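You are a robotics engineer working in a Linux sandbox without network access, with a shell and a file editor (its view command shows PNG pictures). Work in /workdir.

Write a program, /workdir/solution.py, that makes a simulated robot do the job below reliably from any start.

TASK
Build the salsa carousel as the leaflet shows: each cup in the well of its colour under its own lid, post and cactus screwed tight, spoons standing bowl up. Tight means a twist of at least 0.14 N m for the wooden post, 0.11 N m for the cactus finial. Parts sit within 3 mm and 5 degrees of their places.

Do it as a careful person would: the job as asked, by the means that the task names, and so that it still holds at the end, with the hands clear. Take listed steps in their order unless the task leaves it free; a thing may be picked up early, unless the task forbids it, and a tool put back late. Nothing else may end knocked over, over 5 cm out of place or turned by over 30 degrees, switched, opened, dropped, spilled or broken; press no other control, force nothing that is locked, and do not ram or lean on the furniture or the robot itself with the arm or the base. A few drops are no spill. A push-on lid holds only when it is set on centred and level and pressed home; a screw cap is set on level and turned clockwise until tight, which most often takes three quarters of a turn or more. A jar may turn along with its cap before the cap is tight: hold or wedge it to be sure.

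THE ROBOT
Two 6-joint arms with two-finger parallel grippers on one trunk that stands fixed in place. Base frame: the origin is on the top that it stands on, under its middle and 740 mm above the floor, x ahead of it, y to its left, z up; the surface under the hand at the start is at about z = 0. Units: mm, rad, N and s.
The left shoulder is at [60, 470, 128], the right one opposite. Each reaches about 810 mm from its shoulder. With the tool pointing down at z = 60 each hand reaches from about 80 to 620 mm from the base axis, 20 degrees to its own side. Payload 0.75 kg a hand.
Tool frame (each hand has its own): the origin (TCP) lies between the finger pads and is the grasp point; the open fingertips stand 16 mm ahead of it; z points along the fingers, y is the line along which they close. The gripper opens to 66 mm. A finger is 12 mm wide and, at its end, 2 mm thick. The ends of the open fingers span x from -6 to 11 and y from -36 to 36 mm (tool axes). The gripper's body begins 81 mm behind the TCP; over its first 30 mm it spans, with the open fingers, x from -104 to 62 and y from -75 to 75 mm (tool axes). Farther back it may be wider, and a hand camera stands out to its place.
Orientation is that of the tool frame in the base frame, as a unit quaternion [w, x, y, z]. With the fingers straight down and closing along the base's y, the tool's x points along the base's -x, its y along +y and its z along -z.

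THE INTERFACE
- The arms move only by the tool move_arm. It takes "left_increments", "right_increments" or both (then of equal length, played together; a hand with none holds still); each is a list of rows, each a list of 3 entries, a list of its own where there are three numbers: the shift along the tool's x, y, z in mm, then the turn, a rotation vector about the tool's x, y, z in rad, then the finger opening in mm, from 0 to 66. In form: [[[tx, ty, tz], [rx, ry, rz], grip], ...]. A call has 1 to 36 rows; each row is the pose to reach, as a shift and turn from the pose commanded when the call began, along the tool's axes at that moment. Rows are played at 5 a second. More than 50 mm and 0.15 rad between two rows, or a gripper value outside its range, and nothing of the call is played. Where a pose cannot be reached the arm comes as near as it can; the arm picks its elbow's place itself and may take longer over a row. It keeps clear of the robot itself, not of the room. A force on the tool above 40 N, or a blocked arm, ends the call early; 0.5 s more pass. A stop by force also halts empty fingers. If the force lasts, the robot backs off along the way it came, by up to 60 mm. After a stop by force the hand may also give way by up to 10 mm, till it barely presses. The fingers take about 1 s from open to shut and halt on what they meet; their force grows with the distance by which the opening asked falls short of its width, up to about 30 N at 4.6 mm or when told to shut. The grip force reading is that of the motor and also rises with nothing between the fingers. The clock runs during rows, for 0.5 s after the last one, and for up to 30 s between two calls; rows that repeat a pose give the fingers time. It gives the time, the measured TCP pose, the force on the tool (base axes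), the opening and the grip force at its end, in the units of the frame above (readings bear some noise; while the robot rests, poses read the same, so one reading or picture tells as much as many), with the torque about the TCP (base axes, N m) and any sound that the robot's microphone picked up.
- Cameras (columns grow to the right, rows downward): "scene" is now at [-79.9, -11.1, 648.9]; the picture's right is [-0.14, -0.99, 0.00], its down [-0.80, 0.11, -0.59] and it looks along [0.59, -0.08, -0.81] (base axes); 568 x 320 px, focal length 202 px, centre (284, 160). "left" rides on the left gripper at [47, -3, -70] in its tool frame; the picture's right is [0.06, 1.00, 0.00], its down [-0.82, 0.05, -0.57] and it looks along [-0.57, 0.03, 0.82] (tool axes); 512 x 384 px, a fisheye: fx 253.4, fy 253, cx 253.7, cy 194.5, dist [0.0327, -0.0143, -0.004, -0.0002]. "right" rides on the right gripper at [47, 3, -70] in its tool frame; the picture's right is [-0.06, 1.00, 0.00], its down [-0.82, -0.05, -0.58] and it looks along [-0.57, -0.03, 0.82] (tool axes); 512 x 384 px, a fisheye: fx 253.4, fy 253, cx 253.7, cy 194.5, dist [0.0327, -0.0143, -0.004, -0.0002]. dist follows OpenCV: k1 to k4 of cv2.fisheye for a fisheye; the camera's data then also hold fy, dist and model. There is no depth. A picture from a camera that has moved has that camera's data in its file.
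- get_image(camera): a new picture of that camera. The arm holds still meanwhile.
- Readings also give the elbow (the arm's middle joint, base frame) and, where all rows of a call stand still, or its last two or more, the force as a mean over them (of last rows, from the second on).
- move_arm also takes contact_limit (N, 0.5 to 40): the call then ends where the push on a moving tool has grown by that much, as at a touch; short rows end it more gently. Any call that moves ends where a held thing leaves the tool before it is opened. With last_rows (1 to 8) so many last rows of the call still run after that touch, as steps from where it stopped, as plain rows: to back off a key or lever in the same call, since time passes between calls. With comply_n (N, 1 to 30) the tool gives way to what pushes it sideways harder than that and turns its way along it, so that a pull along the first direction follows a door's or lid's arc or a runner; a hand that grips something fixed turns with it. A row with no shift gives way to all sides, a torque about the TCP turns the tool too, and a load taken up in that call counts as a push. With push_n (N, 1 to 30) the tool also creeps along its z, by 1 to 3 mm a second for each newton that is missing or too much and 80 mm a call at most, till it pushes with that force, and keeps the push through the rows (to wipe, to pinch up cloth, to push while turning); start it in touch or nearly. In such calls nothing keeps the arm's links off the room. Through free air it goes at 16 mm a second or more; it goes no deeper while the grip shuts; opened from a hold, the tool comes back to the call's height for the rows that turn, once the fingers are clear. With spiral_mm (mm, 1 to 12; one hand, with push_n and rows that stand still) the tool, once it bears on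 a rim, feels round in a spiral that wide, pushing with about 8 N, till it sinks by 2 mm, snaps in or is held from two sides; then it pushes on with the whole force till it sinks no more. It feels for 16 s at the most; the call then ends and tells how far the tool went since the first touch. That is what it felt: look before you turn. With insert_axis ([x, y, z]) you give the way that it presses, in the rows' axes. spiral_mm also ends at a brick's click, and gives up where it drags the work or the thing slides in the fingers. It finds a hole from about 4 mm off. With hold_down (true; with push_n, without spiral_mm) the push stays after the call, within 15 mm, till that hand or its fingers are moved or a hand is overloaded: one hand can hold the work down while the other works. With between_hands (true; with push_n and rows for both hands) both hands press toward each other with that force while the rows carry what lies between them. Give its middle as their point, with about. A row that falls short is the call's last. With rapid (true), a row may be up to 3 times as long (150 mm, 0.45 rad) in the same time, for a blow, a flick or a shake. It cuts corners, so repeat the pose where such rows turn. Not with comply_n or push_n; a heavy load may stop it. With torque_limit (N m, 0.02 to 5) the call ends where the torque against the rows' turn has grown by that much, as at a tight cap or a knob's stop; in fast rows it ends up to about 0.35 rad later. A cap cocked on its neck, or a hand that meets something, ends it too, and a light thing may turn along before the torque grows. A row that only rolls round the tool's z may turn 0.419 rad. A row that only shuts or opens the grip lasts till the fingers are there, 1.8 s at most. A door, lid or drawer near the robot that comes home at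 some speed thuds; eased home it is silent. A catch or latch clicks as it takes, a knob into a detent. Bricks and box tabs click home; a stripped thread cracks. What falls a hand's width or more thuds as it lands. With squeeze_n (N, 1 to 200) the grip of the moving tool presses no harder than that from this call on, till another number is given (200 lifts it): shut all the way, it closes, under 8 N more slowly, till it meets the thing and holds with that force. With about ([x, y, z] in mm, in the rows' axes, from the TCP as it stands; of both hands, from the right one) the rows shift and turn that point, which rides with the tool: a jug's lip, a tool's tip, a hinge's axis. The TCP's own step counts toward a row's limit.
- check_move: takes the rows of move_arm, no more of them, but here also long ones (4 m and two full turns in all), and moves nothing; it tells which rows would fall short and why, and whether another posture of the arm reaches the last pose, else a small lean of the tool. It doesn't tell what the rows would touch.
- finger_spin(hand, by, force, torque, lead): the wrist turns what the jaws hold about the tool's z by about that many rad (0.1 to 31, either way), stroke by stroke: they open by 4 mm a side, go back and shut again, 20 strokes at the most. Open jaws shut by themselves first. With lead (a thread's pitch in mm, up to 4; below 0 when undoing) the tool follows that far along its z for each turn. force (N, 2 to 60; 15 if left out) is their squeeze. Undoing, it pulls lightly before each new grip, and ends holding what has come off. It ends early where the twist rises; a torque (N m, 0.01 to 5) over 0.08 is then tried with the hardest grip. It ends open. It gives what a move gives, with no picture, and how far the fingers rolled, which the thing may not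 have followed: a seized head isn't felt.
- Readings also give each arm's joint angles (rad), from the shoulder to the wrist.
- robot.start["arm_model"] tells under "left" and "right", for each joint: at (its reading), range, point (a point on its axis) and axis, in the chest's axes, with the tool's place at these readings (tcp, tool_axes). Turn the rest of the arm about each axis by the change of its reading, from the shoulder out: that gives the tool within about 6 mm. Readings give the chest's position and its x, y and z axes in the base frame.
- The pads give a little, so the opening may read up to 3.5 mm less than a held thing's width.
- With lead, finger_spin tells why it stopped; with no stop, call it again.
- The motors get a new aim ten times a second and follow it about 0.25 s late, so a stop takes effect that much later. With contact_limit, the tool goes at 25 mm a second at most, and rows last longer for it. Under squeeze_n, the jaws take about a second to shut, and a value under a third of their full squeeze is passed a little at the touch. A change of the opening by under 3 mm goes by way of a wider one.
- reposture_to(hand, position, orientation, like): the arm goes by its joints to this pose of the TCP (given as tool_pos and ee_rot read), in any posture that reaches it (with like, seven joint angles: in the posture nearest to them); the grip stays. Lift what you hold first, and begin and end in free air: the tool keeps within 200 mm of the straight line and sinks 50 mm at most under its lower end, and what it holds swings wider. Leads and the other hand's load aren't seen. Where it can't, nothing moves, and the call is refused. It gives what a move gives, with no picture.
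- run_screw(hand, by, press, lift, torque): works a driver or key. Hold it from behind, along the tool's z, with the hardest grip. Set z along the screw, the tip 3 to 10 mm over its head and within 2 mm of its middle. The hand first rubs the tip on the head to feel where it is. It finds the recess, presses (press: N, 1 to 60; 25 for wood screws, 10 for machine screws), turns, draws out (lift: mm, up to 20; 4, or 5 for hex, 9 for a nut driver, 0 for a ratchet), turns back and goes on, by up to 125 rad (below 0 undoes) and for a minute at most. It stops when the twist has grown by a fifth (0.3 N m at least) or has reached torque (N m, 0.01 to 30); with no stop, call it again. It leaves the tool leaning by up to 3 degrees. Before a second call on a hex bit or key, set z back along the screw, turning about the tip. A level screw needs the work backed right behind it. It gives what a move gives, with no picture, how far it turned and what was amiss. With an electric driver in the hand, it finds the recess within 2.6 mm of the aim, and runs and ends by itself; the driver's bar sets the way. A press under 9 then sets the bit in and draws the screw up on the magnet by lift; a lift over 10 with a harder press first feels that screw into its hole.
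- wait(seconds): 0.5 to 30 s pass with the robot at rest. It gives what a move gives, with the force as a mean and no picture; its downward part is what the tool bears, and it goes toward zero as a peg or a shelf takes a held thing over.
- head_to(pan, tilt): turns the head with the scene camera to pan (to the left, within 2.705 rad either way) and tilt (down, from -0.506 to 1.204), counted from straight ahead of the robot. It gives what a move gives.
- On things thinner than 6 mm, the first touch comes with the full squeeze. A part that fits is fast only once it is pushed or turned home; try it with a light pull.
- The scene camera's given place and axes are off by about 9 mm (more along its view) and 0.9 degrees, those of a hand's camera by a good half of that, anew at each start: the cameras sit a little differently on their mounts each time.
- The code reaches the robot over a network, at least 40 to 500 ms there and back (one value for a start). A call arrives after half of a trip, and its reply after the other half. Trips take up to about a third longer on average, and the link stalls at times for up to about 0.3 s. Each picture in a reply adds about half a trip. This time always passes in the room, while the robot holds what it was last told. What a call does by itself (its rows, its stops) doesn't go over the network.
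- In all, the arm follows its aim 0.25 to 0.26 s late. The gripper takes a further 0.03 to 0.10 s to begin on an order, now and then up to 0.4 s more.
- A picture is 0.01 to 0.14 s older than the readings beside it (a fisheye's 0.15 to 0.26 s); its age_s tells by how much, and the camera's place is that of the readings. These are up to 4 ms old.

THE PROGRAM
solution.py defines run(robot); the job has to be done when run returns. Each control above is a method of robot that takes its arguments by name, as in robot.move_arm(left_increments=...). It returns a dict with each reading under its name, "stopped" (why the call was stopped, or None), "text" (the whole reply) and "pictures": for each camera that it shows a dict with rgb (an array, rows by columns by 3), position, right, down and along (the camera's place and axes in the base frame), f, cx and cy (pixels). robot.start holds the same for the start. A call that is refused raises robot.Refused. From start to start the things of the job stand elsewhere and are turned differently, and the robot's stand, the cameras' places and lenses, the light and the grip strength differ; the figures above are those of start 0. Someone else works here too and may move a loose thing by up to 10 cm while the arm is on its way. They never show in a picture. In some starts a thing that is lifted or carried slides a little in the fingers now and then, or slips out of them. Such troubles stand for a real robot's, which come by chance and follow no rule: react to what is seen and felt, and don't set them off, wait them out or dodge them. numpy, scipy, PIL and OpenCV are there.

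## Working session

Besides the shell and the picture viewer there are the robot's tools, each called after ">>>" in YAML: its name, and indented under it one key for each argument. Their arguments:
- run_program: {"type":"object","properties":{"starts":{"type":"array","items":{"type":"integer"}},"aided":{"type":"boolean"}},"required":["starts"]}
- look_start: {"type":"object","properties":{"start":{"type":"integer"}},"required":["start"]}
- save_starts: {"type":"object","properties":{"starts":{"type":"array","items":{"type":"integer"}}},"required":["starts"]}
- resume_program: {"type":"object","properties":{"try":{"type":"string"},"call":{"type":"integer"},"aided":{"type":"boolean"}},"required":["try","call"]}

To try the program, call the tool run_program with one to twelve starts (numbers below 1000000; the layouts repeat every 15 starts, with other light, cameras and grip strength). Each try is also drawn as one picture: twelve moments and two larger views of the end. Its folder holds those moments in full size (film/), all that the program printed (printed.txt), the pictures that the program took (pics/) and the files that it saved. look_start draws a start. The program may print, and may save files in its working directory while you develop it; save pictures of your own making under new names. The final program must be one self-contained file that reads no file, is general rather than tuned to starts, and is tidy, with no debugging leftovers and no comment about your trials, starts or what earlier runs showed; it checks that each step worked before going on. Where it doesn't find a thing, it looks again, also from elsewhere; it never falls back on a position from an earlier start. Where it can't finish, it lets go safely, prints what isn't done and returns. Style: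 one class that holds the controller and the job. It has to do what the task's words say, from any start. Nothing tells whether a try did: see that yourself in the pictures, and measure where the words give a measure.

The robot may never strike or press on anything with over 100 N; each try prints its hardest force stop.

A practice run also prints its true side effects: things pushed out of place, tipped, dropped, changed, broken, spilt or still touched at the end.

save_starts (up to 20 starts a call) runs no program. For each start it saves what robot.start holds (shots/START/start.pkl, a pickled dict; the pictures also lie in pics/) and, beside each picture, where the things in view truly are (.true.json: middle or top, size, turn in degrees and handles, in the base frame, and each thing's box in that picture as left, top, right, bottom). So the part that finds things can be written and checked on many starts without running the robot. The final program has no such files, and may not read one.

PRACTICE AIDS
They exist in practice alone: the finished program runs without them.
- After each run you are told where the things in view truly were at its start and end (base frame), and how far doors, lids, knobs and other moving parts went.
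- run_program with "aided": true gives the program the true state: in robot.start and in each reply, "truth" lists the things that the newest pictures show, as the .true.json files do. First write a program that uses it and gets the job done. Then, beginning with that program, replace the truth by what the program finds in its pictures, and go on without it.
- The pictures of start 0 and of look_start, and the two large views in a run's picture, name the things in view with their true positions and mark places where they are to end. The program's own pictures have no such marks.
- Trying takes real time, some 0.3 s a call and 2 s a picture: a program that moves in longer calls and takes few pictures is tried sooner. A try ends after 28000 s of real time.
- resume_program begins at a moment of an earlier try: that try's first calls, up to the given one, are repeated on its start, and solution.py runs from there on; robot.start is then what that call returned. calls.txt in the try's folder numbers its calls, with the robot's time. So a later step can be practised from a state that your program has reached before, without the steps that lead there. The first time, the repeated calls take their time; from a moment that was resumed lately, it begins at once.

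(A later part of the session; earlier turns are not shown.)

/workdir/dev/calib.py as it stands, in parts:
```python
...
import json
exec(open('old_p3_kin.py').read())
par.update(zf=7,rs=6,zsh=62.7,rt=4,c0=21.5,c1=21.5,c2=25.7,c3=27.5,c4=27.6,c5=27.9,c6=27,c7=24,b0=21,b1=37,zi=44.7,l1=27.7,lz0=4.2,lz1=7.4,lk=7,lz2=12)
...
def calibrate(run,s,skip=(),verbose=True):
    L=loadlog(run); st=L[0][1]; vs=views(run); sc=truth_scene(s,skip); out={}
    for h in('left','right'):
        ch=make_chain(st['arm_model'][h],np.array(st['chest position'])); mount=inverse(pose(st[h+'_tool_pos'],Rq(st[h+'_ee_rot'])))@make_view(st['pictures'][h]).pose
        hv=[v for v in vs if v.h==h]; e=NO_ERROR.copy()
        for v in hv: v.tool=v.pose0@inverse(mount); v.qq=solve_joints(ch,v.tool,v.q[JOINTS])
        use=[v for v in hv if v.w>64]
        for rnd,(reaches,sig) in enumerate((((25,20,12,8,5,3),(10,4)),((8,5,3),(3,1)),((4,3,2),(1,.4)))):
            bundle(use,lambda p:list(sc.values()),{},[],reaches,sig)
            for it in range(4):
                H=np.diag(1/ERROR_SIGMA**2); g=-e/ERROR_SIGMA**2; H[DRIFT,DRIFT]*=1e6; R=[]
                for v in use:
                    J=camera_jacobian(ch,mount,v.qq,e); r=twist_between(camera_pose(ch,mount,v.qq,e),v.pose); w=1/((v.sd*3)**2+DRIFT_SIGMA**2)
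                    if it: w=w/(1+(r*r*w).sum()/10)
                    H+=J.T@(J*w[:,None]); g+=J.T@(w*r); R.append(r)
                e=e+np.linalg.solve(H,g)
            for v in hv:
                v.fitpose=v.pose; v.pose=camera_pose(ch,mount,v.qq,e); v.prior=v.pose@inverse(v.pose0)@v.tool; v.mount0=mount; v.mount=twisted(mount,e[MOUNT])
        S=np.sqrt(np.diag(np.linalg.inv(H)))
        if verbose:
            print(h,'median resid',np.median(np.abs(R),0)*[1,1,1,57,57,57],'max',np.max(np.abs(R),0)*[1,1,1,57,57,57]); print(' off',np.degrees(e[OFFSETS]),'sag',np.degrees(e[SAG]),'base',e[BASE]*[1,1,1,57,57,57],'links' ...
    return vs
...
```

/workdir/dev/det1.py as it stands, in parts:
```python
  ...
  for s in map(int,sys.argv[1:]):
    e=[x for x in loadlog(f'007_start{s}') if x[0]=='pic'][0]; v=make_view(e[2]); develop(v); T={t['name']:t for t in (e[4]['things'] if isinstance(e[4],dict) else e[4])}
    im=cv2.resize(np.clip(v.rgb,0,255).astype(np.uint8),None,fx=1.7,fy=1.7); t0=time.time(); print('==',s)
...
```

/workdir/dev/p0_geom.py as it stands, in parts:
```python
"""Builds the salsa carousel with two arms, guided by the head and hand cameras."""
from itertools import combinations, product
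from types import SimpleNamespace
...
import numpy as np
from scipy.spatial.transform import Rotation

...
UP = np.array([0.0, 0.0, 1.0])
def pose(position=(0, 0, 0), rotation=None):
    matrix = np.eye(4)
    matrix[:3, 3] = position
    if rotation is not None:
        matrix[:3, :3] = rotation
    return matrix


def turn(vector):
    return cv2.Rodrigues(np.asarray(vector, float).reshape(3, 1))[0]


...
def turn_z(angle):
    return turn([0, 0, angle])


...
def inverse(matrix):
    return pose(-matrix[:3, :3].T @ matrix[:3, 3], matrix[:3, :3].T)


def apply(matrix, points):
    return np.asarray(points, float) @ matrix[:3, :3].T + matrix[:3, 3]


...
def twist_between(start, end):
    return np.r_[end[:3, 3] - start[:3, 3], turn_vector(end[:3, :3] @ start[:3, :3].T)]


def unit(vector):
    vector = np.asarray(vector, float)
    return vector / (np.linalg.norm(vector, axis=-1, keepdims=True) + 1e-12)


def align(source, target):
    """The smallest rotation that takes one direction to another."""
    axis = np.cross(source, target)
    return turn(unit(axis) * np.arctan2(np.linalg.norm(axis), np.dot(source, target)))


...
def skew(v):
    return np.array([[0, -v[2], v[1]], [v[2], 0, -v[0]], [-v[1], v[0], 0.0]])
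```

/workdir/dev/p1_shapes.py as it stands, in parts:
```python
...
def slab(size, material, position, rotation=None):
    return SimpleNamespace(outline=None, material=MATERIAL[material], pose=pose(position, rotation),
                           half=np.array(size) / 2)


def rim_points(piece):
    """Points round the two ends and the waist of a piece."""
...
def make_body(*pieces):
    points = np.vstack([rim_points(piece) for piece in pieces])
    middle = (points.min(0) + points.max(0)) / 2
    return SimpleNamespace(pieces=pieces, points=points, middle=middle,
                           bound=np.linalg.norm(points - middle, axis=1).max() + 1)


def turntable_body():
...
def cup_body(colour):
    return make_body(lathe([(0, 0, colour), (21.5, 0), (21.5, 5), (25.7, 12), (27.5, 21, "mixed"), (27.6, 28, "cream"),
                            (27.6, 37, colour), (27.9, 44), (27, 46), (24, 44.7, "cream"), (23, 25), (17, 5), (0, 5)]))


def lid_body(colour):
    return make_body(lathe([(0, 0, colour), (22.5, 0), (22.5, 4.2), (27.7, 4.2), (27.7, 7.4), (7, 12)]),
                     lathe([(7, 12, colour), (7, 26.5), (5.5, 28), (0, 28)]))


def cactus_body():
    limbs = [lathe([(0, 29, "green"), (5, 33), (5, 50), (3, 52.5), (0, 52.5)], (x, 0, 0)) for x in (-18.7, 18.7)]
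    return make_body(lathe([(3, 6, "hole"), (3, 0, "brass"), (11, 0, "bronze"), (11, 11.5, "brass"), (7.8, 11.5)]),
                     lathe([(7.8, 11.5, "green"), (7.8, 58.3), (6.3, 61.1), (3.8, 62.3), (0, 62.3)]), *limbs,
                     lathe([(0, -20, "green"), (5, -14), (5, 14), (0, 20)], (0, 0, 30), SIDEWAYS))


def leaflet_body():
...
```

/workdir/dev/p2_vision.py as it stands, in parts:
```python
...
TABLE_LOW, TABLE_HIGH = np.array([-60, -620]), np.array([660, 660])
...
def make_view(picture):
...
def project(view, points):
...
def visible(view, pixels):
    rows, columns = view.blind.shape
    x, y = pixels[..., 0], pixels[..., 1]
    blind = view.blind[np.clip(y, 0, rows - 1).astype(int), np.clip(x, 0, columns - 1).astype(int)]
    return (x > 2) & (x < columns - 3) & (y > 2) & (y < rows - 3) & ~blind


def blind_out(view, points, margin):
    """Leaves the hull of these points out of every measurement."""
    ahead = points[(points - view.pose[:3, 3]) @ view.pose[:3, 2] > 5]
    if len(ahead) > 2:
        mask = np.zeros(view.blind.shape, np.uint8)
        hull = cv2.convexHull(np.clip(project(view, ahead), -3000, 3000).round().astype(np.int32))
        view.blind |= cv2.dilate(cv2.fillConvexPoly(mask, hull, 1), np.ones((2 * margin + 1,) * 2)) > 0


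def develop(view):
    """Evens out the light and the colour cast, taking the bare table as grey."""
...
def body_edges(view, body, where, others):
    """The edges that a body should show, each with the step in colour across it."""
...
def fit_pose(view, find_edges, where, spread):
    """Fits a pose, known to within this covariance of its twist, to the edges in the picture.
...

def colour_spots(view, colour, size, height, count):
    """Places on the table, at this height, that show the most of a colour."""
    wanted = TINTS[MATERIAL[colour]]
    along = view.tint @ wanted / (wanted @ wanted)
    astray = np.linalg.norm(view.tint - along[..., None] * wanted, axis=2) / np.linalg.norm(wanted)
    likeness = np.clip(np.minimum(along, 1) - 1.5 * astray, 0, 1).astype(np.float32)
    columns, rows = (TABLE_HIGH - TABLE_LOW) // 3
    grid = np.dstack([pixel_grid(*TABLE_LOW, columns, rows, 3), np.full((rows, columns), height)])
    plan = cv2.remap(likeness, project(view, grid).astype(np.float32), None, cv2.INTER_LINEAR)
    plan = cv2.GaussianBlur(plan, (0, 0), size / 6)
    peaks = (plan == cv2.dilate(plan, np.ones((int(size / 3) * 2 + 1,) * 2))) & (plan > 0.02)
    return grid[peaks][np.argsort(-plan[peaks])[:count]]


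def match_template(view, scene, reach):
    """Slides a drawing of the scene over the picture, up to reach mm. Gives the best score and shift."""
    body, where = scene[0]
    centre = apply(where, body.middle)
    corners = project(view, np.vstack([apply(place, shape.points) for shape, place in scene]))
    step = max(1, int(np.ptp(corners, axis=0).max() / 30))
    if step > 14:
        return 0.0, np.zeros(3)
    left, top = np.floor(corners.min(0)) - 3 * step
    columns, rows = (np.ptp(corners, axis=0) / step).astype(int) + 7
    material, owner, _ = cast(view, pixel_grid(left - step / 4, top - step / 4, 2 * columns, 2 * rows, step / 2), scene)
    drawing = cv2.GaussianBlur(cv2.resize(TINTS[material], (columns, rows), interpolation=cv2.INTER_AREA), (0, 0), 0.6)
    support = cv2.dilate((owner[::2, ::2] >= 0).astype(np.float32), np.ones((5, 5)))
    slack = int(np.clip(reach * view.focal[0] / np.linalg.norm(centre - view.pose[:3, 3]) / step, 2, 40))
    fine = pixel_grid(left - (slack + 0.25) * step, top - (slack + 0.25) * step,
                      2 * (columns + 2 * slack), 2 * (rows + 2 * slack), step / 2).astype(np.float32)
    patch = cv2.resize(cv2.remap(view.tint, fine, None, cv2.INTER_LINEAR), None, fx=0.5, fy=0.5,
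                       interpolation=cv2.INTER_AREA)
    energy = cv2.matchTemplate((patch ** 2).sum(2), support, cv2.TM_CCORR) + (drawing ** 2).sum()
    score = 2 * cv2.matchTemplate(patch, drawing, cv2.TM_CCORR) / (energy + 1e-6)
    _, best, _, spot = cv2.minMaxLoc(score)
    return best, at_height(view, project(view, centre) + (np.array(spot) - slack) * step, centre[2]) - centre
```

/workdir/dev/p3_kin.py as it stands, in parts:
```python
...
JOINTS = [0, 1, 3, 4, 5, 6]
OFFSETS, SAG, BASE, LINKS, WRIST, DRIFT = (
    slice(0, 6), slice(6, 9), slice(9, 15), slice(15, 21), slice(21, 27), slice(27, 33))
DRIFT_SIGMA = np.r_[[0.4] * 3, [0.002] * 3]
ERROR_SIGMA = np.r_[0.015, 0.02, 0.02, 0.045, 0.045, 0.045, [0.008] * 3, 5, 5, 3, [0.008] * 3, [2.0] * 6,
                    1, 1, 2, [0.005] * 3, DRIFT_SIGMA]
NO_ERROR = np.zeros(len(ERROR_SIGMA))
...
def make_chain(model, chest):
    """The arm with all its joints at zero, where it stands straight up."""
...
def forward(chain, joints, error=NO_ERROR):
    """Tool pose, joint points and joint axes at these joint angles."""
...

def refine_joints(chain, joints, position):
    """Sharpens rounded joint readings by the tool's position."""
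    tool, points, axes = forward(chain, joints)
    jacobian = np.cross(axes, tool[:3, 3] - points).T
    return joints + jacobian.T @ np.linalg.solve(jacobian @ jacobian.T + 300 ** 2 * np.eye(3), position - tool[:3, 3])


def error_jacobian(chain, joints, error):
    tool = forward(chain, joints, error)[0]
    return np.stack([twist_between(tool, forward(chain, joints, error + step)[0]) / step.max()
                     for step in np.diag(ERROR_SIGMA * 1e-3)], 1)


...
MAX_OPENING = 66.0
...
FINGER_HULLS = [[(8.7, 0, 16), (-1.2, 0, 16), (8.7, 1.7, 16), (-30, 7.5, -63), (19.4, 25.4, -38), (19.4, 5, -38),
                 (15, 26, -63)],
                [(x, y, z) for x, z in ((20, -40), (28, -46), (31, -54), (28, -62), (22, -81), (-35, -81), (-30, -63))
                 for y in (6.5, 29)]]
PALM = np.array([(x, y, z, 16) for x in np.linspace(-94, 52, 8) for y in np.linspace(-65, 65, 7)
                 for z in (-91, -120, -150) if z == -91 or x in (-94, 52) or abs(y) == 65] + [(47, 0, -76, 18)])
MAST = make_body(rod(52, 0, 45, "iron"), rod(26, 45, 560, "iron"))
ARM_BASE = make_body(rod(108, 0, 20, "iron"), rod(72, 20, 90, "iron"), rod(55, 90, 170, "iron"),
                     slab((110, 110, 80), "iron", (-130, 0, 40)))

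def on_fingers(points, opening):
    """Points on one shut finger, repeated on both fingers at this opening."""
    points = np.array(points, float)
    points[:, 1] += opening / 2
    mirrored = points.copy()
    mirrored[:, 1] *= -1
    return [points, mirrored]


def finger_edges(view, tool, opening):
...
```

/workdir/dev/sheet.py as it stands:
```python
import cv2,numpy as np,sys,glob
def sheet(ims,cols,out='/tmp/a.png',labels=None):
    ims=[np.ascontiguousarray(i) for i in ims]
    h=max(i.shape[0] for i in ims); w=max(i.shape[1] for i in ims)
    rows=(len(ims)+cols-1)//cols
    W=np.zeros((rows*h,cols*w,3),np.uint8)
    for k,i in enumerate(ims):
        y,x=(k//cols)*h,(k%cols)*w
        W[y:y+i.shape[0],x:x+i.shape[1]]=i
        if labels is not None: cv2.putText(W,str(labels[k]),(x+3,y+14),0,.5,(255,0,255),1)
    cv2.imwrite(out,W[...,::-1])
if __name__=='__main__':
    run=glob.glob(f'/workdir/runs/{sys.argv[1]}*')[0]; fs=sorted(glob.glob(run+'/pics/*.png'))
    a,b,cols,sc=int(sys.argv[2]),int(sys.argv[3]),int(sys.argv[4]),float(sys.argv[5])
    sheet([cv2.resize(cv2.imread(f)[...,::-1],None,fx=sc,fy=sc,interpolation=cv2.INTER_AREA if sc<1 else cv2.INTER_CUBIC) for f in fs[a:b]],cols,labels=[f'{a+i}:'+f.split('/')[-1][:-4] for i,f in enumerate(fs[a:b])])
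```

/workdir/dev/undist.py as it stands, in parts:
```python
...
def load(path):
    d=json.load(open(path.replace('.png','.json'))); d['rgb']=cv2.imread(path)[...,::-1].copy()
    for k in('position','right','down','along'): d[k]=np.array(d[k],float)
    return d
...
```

```bash
cd /workdir/dev; python3 - <<'E'
import re
s=open('p3_kin.py').read()
old=s[s.index('def refine_joints'):s.index('def error_jacobian')]
new='''def refine_joints(chain, joints, tool, joint_sigma, turn_sigma):
    """Sharpens rounded joint readings by a reading of the tool's pose."""
    expected, points, axes = forward(chain, joints)
    jacobian = np.hstack([np.cross(axes, expected[:3, 3] - points), axes]).T
    noise = np.diag(np.repeat([0.1, turn_sigma], 3) ** 2) / joint_sigma ** 2
    return joints + jacobian.T @ np.linalg.solve(jacobian @ jacobian.T + noise, twist_between(expected, tool))


'''
s=s.replace(old,new)
s=s.replace('''+ [(47, 0, -76, 18)])''','''
                + [(47, 0, -76, 18), (0, 0, -190, 50)])''').replace("abs(y) == 65] \n","abs(y) == 65]\n")
s=s.replace('''

def on_fingers''','''HAND = make_body(slab((170, 150, 80), "iron", (-21, 0, -121)), slab((60, 120, 97), "iron", (0, 0, -32)),
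                 rod(50, -240, -160, "iron"))
LINK = make_body(rod(42, -40, 345, "iron"))
TABLE = make_body(slab((2000, 2000, 20), "table", (0, 0, -10)))


def on_fingers''',1)
open('p3_kin.py','w').write(s)

s=open('p2_vision.py').read()
s=s.replace('''    patch = cv2.resize(cv2.remap(view.tint, fine, None, cv2.INTER_LINEAR), None, fx=0.5, fy=0.5,
                       interpolation=cv2.INTER_AREA)
    energy = cv2.matchTemplate((patch ** 2).sum(2), support, cv2.TM_CCORR) + (drawing ** 2).sum()
    score = 2 * cv2.matchTemplate(patch, drawing, cv2.TM_CCORR) / (energy + 1e-6)
''','''    patch, shown = (cv2.resize(layer, None, fx=0.5, fy=0.5, interpolation=cv2.INTER_AREA) for layer in (
        cv2.remap(view.tint, fine, None, cv2.INTER_LINEAR), visible(view, fine).astype(np.float32)))
    energy = (cv2.matchTemplate((patch ** 2).sum(2), support, cv2.TM_CCORR)
              + cv2.matchTemplate(0.4 + 0.6 * shown, (drawing ** 2).sum(2), cv2.TM_CCORR))
    score = 2 * cv2.matchTemplate(patch * shown[..., None], drawing, cv2.TM_CCORR) / (energy + 1e-6)
''')
s=s.replace('''    view.blind |= cv2.dilate(cv2.fillConvexPoly(mask, hull, 1), np.ones((2 * margin + 1,) * 2)) > 0''','''    view.blind = view.blind | (cv2.dilate(cv2.fillConvexPoly(mask, hull, 1), np.ones((2 * margin + 1,) * 2)) > 0)''')
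s=s.replace('''np.clip(np.minimum(along, 1) - 1.5 * astray, 0, 1).astype(np.float32)''','''(np.clip(np.minimum(along, 1) - 1.5 * astray, 0, 1) * ~view.blind).astype(np.float32)''')
s=s.replace('''def colour_spots(''','''def table_sides(view):
    """How far the bare table reaches to the right and to the left, in a picture that shows all of it."""
    across = np.arange(TABLE_LOW[1], TABLE_HIGH[1], 5)
    pixels = project(view, np.dstack([*np.meshgrid(np.arange(150, 550, 10), across), np.zeros((len(across), 40))]))
    seen = visible(view, pixels)
    shade = cv2.remap(view.tint, pixels.astype(np.float32), None, cv2.INTER_LINEAR)
    foreign = ((np.linalg.norm(shade, axis=2) > 0.05) & seen).sum(1) > np.maximum(0.75 * seen.sum(1), 6)
    return (across[foreign & (across < -400)].max(initial=TABLE_LOW[1]),
            across[foreign & (across > 560)].min(initial=TABLE_HIGH[1]))


def colour_spots(''')
open('p2_vision.py','w').write(s)
E
cat > p4_parts.py <<'E'

# ---------------------------------------------------------------------------------------------
# The things on the table, in the order in which they are looked for.

ROUND = np.radians(np.arange(0, 360, 15))
ON_TABLE = np.array([1, 1, 0, 0, 0, 0.0])


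def grip(height, width, tilts, azimuths=ROUND):
    """A family of grasps: the pads on the thing's axis at this height, the hand leaning by these degrees."""
    return SimpleNamespace(height=height, width=width, tilts=np.radians(tilts), azimuths=azimuths)


def describe(name, body, colour, yaws=(0,), pitches=(), grips=(), entry=0.0):
    """Yaws: upright turns that look different. Pitches: ways to lie. Entry: how deep it sinks into its place."""
    return dict(name=name, body=body, colour=colour, yaws=np.radians(yaws), pitches=np.radians(pitches), grips=grips,
                entry=entry)


def inventory():
    steep, slanted = (0, 12, -12, 24, -24, 36, -36), (0, 12, -12, 24, -24, 36, -36, 48, -48, 60, -60, 75, -75, 90, -90)
    half_turn, facing = np.arange(0, 180, 15), np.radians([0, 180])
    yield describe("leaflet", leaflet_body(), "print", range(-20, 21, 5))
    yield describe("turntable", turntable_body(), "wood", range(0, 360, 15), grips=[grip(21, 36, steep[:5])], entry=57)
    yield describe("foot", FOOT, "iron")
    yield describe("rack", RACK, "pine", half_turn)
    yield describe("peg block", PEG_BLOCK, "pine", half_turn)
    for colour in WELL_COLOURS:
        yield describe(f"{colour} lid", lid_body(colour), colour, pitches=(140,), grips=[grip(20, 14, slanted)], entry=5)
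        yield describe(f"{colour} cup", cup_body(colour), colour, pitches=(90,), grips=[grip(30, 55, slanted)], entry=5)
    yield describe("cactus", cactus_body(), "green", half_turn, (90,), entry=9,
                   grips=[grip(42, 15.6, slanted, facing), grip(42, 47.4, slanted, facing + np.pi / 2)])
    yield describe("post", POST, "wood", pitches=(90,), grips=[grip(58, 23, steep), grip(42, 23, slanted[7:])], entry=15)
    yield describe("ring", RING, "white", grips=[grip(4.7, 54, steep[:1]), grip(6.5, 54, steep[1:5])], entry=65)
    yield describe("collar", COLLAR, "brass", grips=[grip(4.7, 28, steep[:1]), grip(6.5, 28, steep[1:5])], entry=23)
    for number in range(1, 5):
        yield describe(f"spoon {number}", SPOON, "teal", half_turn[::3], (90,), entry=24,
                       grips=[grip(52, 10.8, slanted[5:], facing + np.pi / 2)])


def stances(thing, fallen):
    """Poses in which a thing can rest on the table."""
    rotations = [turn_z(yaw) for yaw in thing.yaws]
    if fallen:
        rotations += [turn_z(yaw) @ turn([pitch, 0, 0]) for pitch in thing.pitches for yaw in ROUND]
    return [pose(-(thing.body.points @ rotation[2]).min() * UP, rotation) for rotation in rotations]
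E
cat > p5_est.py <<'E'


class CarouselBuilder:
    """Keeps one joint estimate of arms, cameras and things, and builds the carousel by it.

    The estimate is a tree of nodes with a common covariance. A node's parent is the table (None),
    the arm that carries it or the thing that it sits on.
    """

    def __init__(self, robot):
        self.robot, self.nodes, self.covariance = robot, [], np.zeros((0, 0))
        self.neck = self.add_node("neck", None, np.eye(4), np.zeros(6))
        self.head = self.add_node("scene", self.neck, np.eye(4), [6, 6, 9, 0.01, 0.01, 0.01])
        self.arms = [self.add_arm(name, robot.start) for name in ("left", "right")]
        self.things = {details["name"]: self.add_node(parent=None, relative=np.eye(4), sigma=np.zeros(6), found=False,
                                                      confirmed=False, seat=None, **details) for details in inventory()}
        self.spoons = [thing for thing in self.things.values() if thing.body is SPOON]
        self.sides = TABLE_LOW[1], TABLE_HIGH[1]
        self.read(robot.start)

    # ----- The estimate

    def add_node(self, name, parent, relative, sigma, chain=None, **details):
        first = len(self.covariance)
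        self.covariance = block_diag(self.covariance, np.diag(np.square(sigma)))
        self.nodes.append(SimpleNamespace(name=name, parent=parent, relative=relative, chain=chain,
                                          slots=slice(first, len(self.covariance)), **details))
        return self.nodes[-1]

    def add_arm(self, name, start):
        model = start["arm_model"][name]
        chain, joints = make_chain(model, np.array(start["chest position"])), np.array(model["at"])[JOINTS]
        arm = self.add_node(name, None, forward(chain, joints)[0], ERROR_SIGMA, chain, error=NO_ERROR.copy(),
                            joints=joints, command=joints, expected=joints, sense=np.zeros(6), opening=MAX_OPENING,
                            held=None, finger_views=0, jacobian=None)
        arm.mount = inverse(arm.relative) @ make_view(start["pictures"][name]).pose
        arm.camera = self.add_node(name, arm, arm.mount, [5, 5, 5, 0.008, 0.008, 0.008])
        return arm

    def place(self, node):
        return np.eye(4) if node is None else self.place(node.parent) @ node.relative

    def lineage(self, node):
        return [] if node is None else [node, *self.lineage(node.parent)]

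    def sensitivity(self, node, other):
        """How errors in the estimate move a node against another, as a twist about the first."""
        about, jacobian = self.place(node)[:3, 3], np.zeros((6, len(self.covariance)))
        for sign, link in [(1, link) for link in self.lineage(node)] + [(-1, link) for link in self.lineage(other)]:
            where = self.place(link)
            if link.chain and link.jacobian is None:
                link.jacobian = error_jacobian(link.chain, link.joints, link.error)
            own = link.jacobian if link.chain else np.kron(np.eye(2), where[:3, :3])
            jacobian[:, link.slots] += sign * np.vstack([own[:3] - skew(about - where[:3, 3]) @ own[3:], own[3:]])
        return jacobian

    def spread(self, node, other):
        jacobian = self.sensitivity(node, other)
        return jacobian @ self.covariance @ jacobian.T

    def tie(self, node, other, measured, information, pull=0):
        """Iterated Kalman update by a measured pose of one node in the frame of another."""
        total = np.zeros(len(self.covariance))
        for _ in range(2):
            jacobian = self.sensitivity(node, other)
            miss = twist_between(self.place(node), self.place(other) @ measured) + jacobian @ total
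            cross = self.covariance @ jacobian.T
            gain = cross @ np.linalg.inv(np.eye(6) + information @ jacobian @ cross)
            step = gain @ (information @ miss + pull) - total
            total += step
            for each in self.nodes:
                if each.chain:
                    each.error = each.error + step[each.slots]
                    each.relative = forward(each.chain, each.joints, each.error)[0]
                    each.jacobian = each.jacobian if abs(step[each.slots][OFFSETS]).max() < 0.003 else None
                else:
                    each.relative = each.relative @ pose(step[each.slots][:3], turn(step[each.slots][3:]))
        self.covariance -= gain @ information @ cross.T
        self.covariance = (self.covariance + self.covariance.T) / 2

    def attach(self, node, parent):
        where, change = self.place(node), np.eye(len(self.covariance))
        change[node.slots] = np.kron(np.eye(2), where[:3, :3].T) @ self.sensitivity(node, parent)
        node.parent, node.relative = parent, inverse(self.place(parent)) @ where
        self.covariance = change @ self.covariance @ change.T

    def loosen(self, node, sigma):
        """Allows for a movement of the node by about this twist, in the base's axes."""
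        if node.chain:
            slots, axes = slice(node.slots.start + DRIFT.start, node.slots.stop), np.eye(6)
        else:
            slots, axes = node.slots, np.kron(np.eye(2), self.place(node)[:3, :3])
        self.covariance[slots, slots] += axes.T @ np.diag(np.square(sigma)) @ axes

    def put(self, thing, parent, relative, sigma):
        """Forgets all that was known about where a thing is."""
        self.covariance[thing.slots], self.covariance[:, thing.slots] = 0, 0
        thing.parent, thing.relative, thing.found = parent, relative, True
        self.loosen(thing, sigma)

    def set_joints(self, arm, joints):
        """The arm's small, unmodelled error fades and builds up anew as it moves."""
        moved = twist_between(arm.relative, forward(arm.chain, joints, arm.error)[0])
        kept = np.exp(-np.linalg.norm(moved * [1, 1, 1, 150, 150, 150]) / 150)
        drift = slice(arm.slots.start + DRIFT.start, arm.slots.stop)
        arm.error[DRIFT] *= kept
        self.covariance[drift] *= kept
        self.covariance[:, drift] *= kept
        self.loosen(arm, DRIFT_SIGMA * np.sqrt(1 - kept ** 2))
        arm.joints, arm.relative = joints, forward(arm.chain, joints, arm.error)[0]
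        arm.jacobian = arm.jacobian if kept > 0.98 else None

    def read(self, reply):
        for arm in self.arms:
            rotation = Rotation.from_quat(np.roll(reply[f"{arm.name}_ee_rot"], -1)).as_matrix()
            self.set_joints(arm, refine_joints(arm.chain, np.array(reply[f"{arm.name}_joint angles"])[JOINTS],
                                               pose(reply[f"{arm.name}_tool_pos"], rotation), 0.00035, 0.001))
            arm.width = reply[f"{arm.name}_gripper_width"]
        return reply

    def scene(self, but=()):
        return [(thing.body, self.place(thing)) for thing in self.things.values() if thing.found and thing not in but]

    def limbs(self, arm):
        points = forward(arm.chain, arm.joints, arm.error)[1]
        return [(HAND, arm.relative), *[(LINK, pose(points[a], align(UP, unit(points[b] - points[a]))))
                                        for a, b in ((1, 2), (2, 4))]]

    def stands(self):
        return [(MAST, np.eye(4)), *[(ARM_BASE, pose(arm.chain.points[0] * [1, 1, 0])) for arm in self.arms]]

    # ----- Looking

    def photograph(self, arm=None):
        """A picture by an arm's camera, or by the head's, with the robot left out of it."""
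        camera = arm.camera if arm else self.head
        view = make_view(self.robot.get_image(camera=camera.name)["pictures"][camera.name])
        if arm:
            self.set_joints(arm, refine_joints(arm.chain, arm.joints, view.pose @ inverse(arm.mount), 0.003, 0.0002))
            if arm.held is None and arm.width > 40 and arm.finger_views < 5:
                self.calibrate_camera(arm, view)
        else:
            self.neck.relative = view.pose
        view.camera, view.pose = camera, self.place(camera)
        for hull in FINGER_HULLS if arm else ():
            for finger in on_fingers(hull, arm.width):
                blind_out(view, apply(arm.relative, finger), 3 if arm.finger_views else 20)
        for body, where in self.stands() + [limb for other in self.arms if other is not arm for limb in self.limbs(other)]:
            for piece in body.pieces:
                blind_out(view, apply(where, rim_points(piece)), 1)
        develop(view)
        return view

    def calibrate_camera(self, arm, view):
        """Finds how the camera sits on the hand from the outline of the empty fingers."""
        view = copy(view)
        develop(view)
        view.pose, tool = self.place(arm.camera), arm.relative
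        spread = self.spread(arm, arm.camera) + np.diag([0.3] * 3 + [0.002] * 3) ** 2
        for _ in range(3 if arm.finger_views == 0 else 1):
            fit = fit_pose(view, lambda where: finger_edges(view, where, arm.width), tool, spread)
            tool = fit.pose
        if fit.share > 0.6:
            arm.finger_views += 1
            self.accept(arm, arm.camera, fit, np.diag([0.25] * 3 + [0.003] * 3) ** 2)

    def accept(self, node, camera, fit, floor):
        """Takes a fitted pose into the estimate, trusting it no further than the shapes are true."""
        damping = np.linalg.inv(np.eye(6) + fit.information @ floor)
        information, pull = damping @ fit.information, damping @ fit.pull
        measured, miss = inverse(self.place(camera)) @ fit.pose, twist_between(self.place(node), fit.pose)
        surprise = miss @ np.linalg.solve(np.eye(6) + information @ self.spread(node, camera), information @ miss)
        if surprise > 25 and not node.chain:
            resting = node.parent is None and self.place(node)[2, 2] > 0.99
            self.loosen(node, abs(miss) * ([1, 1, 0, 0, 0, 1] if resting else 1))
            if camera.parent.chain and node.parent is not camera.parent:
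                self.loosen(camera.parent, 2 * DRIFT_SIGMA)
        self.tie(node, camera, measured, information, pull)
        return surprise

    def observe(self, view, thing, doubt=1.0):
        """Measures a thing where it should be, give or take doubt mm. None if it is not in view."""
        view.pose, where = self.place(view.camera), self.place(thing)
        sight = apply(where, thing.body.middle) - view.pose[:3, 3]
        pixel, along = np.linalg.norm(sight) / view.focal[0], np.outer(unit(sight), unit(sight))
        if visible(view, project(view, apply(where, thing.body.points))).mean() < 0.2:
            return None
        spread = self.spread(thing, view.camera) + np.diag(np.repeat([doubt, 0.02 * doubt], 3)) ** 2
        blur = np.sqrt(np.linalg.eigvalsh((np.eye(3) - along) @ spread[:3, :3] @ (np.eye(3) - along))[-1])
        if blur > 6 * pixel and unit(sight)[2] < -0.4 and thing.parent not in self.arms:
            score, shift = match_template(view, self.with_riders(thing, where), 3 * blur)
            if score < 0.45:
                return False
            where = pose(shift) @ where
            known = block_diag((4 * pixel) ** 2 * (np.eye(3) + 15 * along), np.eye(3))
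            spread = np.linalg.inv(np.linalg.inv(spread) + np.linalg.inv(known))
        others = self.scene(but=[thing])
        fit = fit_pose(view, lambda at: body_edges(view, thing.body, at, others), where, spread)
        if fit.information is None:
            return None
        if fit.share < 0.5:
            return False
        coarseness = 0.25 * pixel / thing.body.bound
        self.accept(thing, view.camera, fit, block_diag(
            (0.1 + 0.3 * pixel) ** 2 * np.eye(3) + (coarseness + 0.003) ** 2 * sight @ sight * along,
            (coarseness + 0.004) ** 2 * np.eye(3)))
        thing.confirmed |= view.camera is not self.head
        return True

    def with_riders(self, thing, where):
        """The thing at this pose, with all that sits on it."""
        change = where @ inverse(self.place(thing))
        return [(thing.body, where)] + [(other.body, change @ self.place(other)) for other in self.things.values()
                                        if thing in self.lineage(other.parent)]

    def look(self, arm, *wanted):
        """Measures all that is near a hand's camera. Tells whether the wanted things are where they should be."""
        view = self.photograph(arm)
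        sizes = {name: thing.body.bound / np.linalg.norm(apply(self.place(thing), thing.body.middle) - view.pose[:3, 3])
                 for name, thing in self.things.items() if thing.found and name != "leaflet"}
        for name in sorted(sizes, key=sizes.get, reverse=True):
            thing = self.things[name]
            near = np.linalg.norm(self.place(thing)[:3, 3] - view.pose[:3, 3]) < (300 if thing.confirmed else 400)
            thing.seen = self.observe(view, thing) if near or thing in wanted else None
        for thing in wanted:
            thing.seen = thing.seen or self.observe(view, thing, 5.0)
        self.view = view
        return all(thing.seen for thing in wanted)

    def search(self, view, thing, fallen=True):
        """Looks for a thing all over the table, except where other things are known to be."""
        view = copy(view)
        for other in self.things.values():
            if other.found and thing not in self.lineage(other):
                for piece in other.body.pieces:
                    blind_out(view, apply(self.place(other), rim_points(piece)), 0)
        best, middle = (0.45, None), thing.body.middle
        for spot in colour_spots(view, thing.colour, min(thing.body.bound, 60), min(middle[2], 100), 6):
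            for stance in stances(thing, fallen) if self.sides[0] < spot[1] < self.sides[1] else ():
                where = pose((spot - apply(stance, middle)) * [1, 1, 0]) @ stance
                score, shift = match_template(view, self.with_riders(thing, where), 0.8 * thing.body.bound)
                if score > best[0] and self.sides[0] < spot[1] + shift[1] < self.sides[1]:
                    best = score, pose(shift) @ where
        if best[1] is None:
            return False
        where = pose(match_template(view, self.with_riders(thing, best[1]), 10)[1]) @ best[1]
        upright = where[2, 2] > 0.99
        yaw = 0.01 if upright and len(thing.yaws) == 1 else 0.2
        self.put(thing, None, where, [20, 20, 0.1, 0.001, 0.001, yaw] if upright else [20, 20, 2, 0.12, 0.12, yaw])
        thing.confirmed, thing.score = False, best[0]
        return True

    def survey(self):
        """Finds the things with the head's camera, from several angles if need be."""
        for spoon, hole in zip(self.spoons, RACK_HOLES):
            self.put(spoon, self.things["rack"], hole, [0.5, 0.5, 0.5, 0.03, 0.03, 0.1])
            spoon.found = False
        for pan, tilt in HEAD_ANGLES:
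            missing = [thing for thing in self.things.values() if not thing.found and thing not in self.spoons]
            if not missing:
                break
            self.read(self.robot.head_to(pan=pan, tilt=tilt))
            view = self.photograph()
            if pan == 0:
                self.sides = table_sides(view)
            for thing in missing:
                if self.search(view, thing, thing.name in ("post", "cactus")) and thing.name != "leaflet":
                    self.observe(view, thing, 0.0)
                for spoon in self.spoons:
                    spoon.found = self.things["rack"].found
E
sed -i 's/^from itertools import combinations, product/from copy import copy\nfrom itertools import combinations, product/; s/^from scipy.spatial.transform import Rotation/from scipy.linalg import block_diag\nfrom scipy.spatial.transform import Rotation/' p0_geom.py
cat >> p4_parts.py <<'E'


HEAD_ANGLES = [(0, 1.0), (0.6, 1.0), (-0.6, 1.0), (0, 0.8), (0, 1.2)]
E
cat > lib.py <<'E'
import os,pickle,glob,time,json,sys
os.environ.setdefault('OMP_NUM_THREADS','1'); os.environ.setdefault('OPENBLAS_NUM_THREADS','1')
_d=os.path.dirname(os.path.abspath(__file__))
def source(): return ''.join(open(f).read() for f in sorted(glob.glob(_d+'/p[0-9]_*.py')))
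open('/tmp/_all.py','w').write(source())
exec(compile(source(),'/tmp/_all.py','exec'))
from sheet import sheet
np.set_printoptions(precision=2,suppress=True,linewidth=200)
def Rq(q): return Rotation.from_quat([q[1],q[2],q[3],q[0]]).as_matrix()
def loadlog(run): return pickle.load(open(glob.glob(f'/workdir/runs/{run}*/log.pkl')[0],'rb'))
TRUE={'turntable':'wooden turntable','foot':'carousel foot','ring':'glide ring','collar':'brass collar'}
for c in WELL_COLOURS: TRUE[c+' cup']=c+' salsa cup'; TRUE[c+' lid']=c+' cup lid'
def overlay(b,view,z=1.5):
    im=cv2.resize(np.clip(view.rgb,0,255).astype(np.uint8),None,fx=z,fy=z,interpolation=cv2.INTER_CUBIC)
    bl=cv2.resize(view.blind.astype(np.uint8),im.shape[1::-1],interpolation=cv2.INTER_NEAREST)>0; im[bl]=im[bl]//2+np.array([0,0,60],np.uint8)
    view.pose=b.place(view.camera)
    for t in b.things.values():
        if not t.found: continue
        w=b.place(t); e=body_edges(view,t.body,w,b.scene(but=[t])); col={True:(0,255,0),False:(255,0,0),None:(255,0,255)}[getattr(t,'seen',None)]
        for u in project(view,apply(w,e.points)): cv2.circle(im,(int(((u[0]+.5)*z-.5)*16),int(((u[1]+.5)*z-.5)*16)),12,col,-1,cv2.LINE_AA,4)
    return im
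E
cat > t_survey.py <<'E'
from lib import *
class Fake:
    def __init__(s,L): s.start=L[0][1]; s.pics={e[1]:e for e in L if e[0]=='pic'}
    def head_to(s,**k): return s.pics['scene'][3]
    def get_image(s,camera): return {'pictures':{camera:s.pics[camera][2]}}
ims=[]
for s in map(int,sys.argv[1:]):
    f=Fake(loadlog(f'007_start{s}')); b=CarouselBuilder(f); t0=time.time(); b.survey()
    e=f.pics['scene'][4]; T={t['name']:t for t in (e['things'] if isinstance(e,dict) else e)}
    def errs(): return ' '.join(f"{n.replace(' ','')[:2]+n[-3:]}:{getattr(t,'score',0):.2f}"+(f"/{np.linalg.norm(b.place(t)[:2,3]-T[TRUE[n]]['centre'][:2]):.0f}" if TRUE.get(n) in T else '')+'+'*t.confirmed if t.found else n+':MISSING' for n,t in b.things.items() if t not in b.spoons)
    print(s,b.sides,round(time.time()-t0,1),errs()); ims.append(overlay(b,b.photograph(),1.15))
    for a in b.arms:
        b.look(a); ims.append(overlay(b,b.view,1)); print('  ',a.name,a.finger_views,twist_between(a.mount,a.camera.relative)*[1,1,1,57,57,57],{n:t.seen for n,t in b.things.items() if getattr(t,'seen',None) is not None})
    print('   ',errs())
sheet(ims,3)
E
python3 t_survey.py 17 18 19 20
```

```text
17 (np.int64(-540), np.int64(660)) 7.5 lelet:0.52 tuble:0.91/7 foot:MISSING raack:0.80 peock:0.93 yelid:0.97/3 yecup:0.82/5 blue lid:MISSING blcup:0.71/6 grlid:0.69/684 grcup:0.68/4 relid:0.97/6 recup:0.83/4 cactus:MISSING poost:0.91 riing:0.68/7 colar:0.91/6
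   left 1 [-0.55  7.83  1.8  -0.12  0.16  1.42] {'turntable': True, 'peg block': True, 'collar': True}
   right 1 [-0.96  1.1   4.44  0.16  0.26  0.07] {}
    lelet:0.52 tuble:0.91/6+ foot:MISSING raack:0.80 peock:0.93+ yelid:0.97/2 yecup:0.82/4 blue lid:MISSING blcup:0.71/6 grlid:0.69/683 grcup:0.68/4 relid:0.97/5 recup:0.83/3 cactus:MISSING poost:0.91 riing:0.68/7 colar:0.91/7+
18 (np.int64(-585), np.int64(620)) 7.7 lelet:0.60 tuble:0.93/20 foot:MISSING raack:0.78 peock:0.88 yelid:0.97/11 yecup:0.47/464 blue lid:MISSING blcup:0.59/15 grlid:0.93/12 grcup:0.65/8 relid:0.98/11 recup:0.60/10 catus:0.70 poost:0.77 riing:0.86/18 colar:0.57/718
   left 1 [ 0.51  1.15 -3.98 -0.07  0.16 -0.25] {'peg block': True, 'yellow cup': False, 'cactus': True, 'post': True}
   right 1 [1.4  2.89 6.36 0.69 0.02 1.36] {'green cup': True, 'spoon 1': False}
    lelet:0.60 tuble:0.93/15 foot:MISSING raack:0.78 peock:0.88+ yelid:0.97/8 yecup:0.47/464 blue lid:MISSING blcup:0.59/12 grlid:0.93/9 grcup:0.65/6+ relid:0.98/9 recup:0.60/7 catus:0.70+ poost:0.77+ riing:0.86/13 colar:0.57/716
19 (np.int64(-620), np.int64(565)) 7.9 lelet:0.65 tuble:0.94/7 foot:MISSING raack:0.84 peock:0.94 yelid:0.97/9 yecup:0.63/677 bllid:0.91/6 blue cup:MISSING grlid:0.84/8 grcup:0.64/9 relid:0.81/6 recup:0.83/10 catus:0.83 poost:0.91 riing:0.76/8 colar:0.87/8
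   left 1 [-0.94  2.54  5.25 -0.12 -0.23  0.36] {'peg block': True, 'cactus': True, 'post': True, 'ring': True, 'collar': True}
   right 1 [-2.42  4.98  1.17 -0.21 -0.05  0.4 ] {'rack': True, 'yellow lid': True, 'blue lid': True, 'spoon 1': True, 'spoon 2': True, 'spoon 3': True}
    lelet:0.65 tuble:0.94/6 foot:MISSING raack:0.84+ peock:0.94+ yelid:0.97/7+ yecup:0.63/677 bllid:0.91/5+ blue cup:MISSING grlid:0.84/7 grcup:0.64/9 relid:0.81/5 recup:0.83/9 catus:0.83+ poost:0.91+ riing:0.76/7+ colar:0.87/7+
20 (np.int64(-535), np.int64(660)) 6.0 lelet:0.55 tuble:0.94/6 foot:MISSING raack:0.87 peock:0.91 yelid:0.98/8 yecup:0.62/593 blue lid:MISSING blcup:0.71/12 grlid:0.93/9 green cup:MISSING relid:0.93/12 recup:0.84/9 catus:0.80 poost:0.87 riing:0.54/9 colar:0.93/8
   left 0 [-1.1   0.96  0.32 -0.03  0.03  0.02] {'peg block': True, 'ring': True, 'collar': True}
   right 1 [-4.77 -0.71 -2.84 -0.47 -0.15 -0.17] {'blue cup': True, 'red cup': False, 'spoon 1': False, 'spoon 2': True}
    lelet:0.55 tuble:0.94/6 foot:MISSING raack:0.87 peock:0.91+ yelid:0.98/8 yecup:0.62/593 blue lid:MISSING blcup:0.71/12+ grlid:0.93/8 green cup:MISSING relid:0.93/10 recup:0.84/8 catus:0.80 poost:0.87 riing:0.54/9+ colar:0.93/8+
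```

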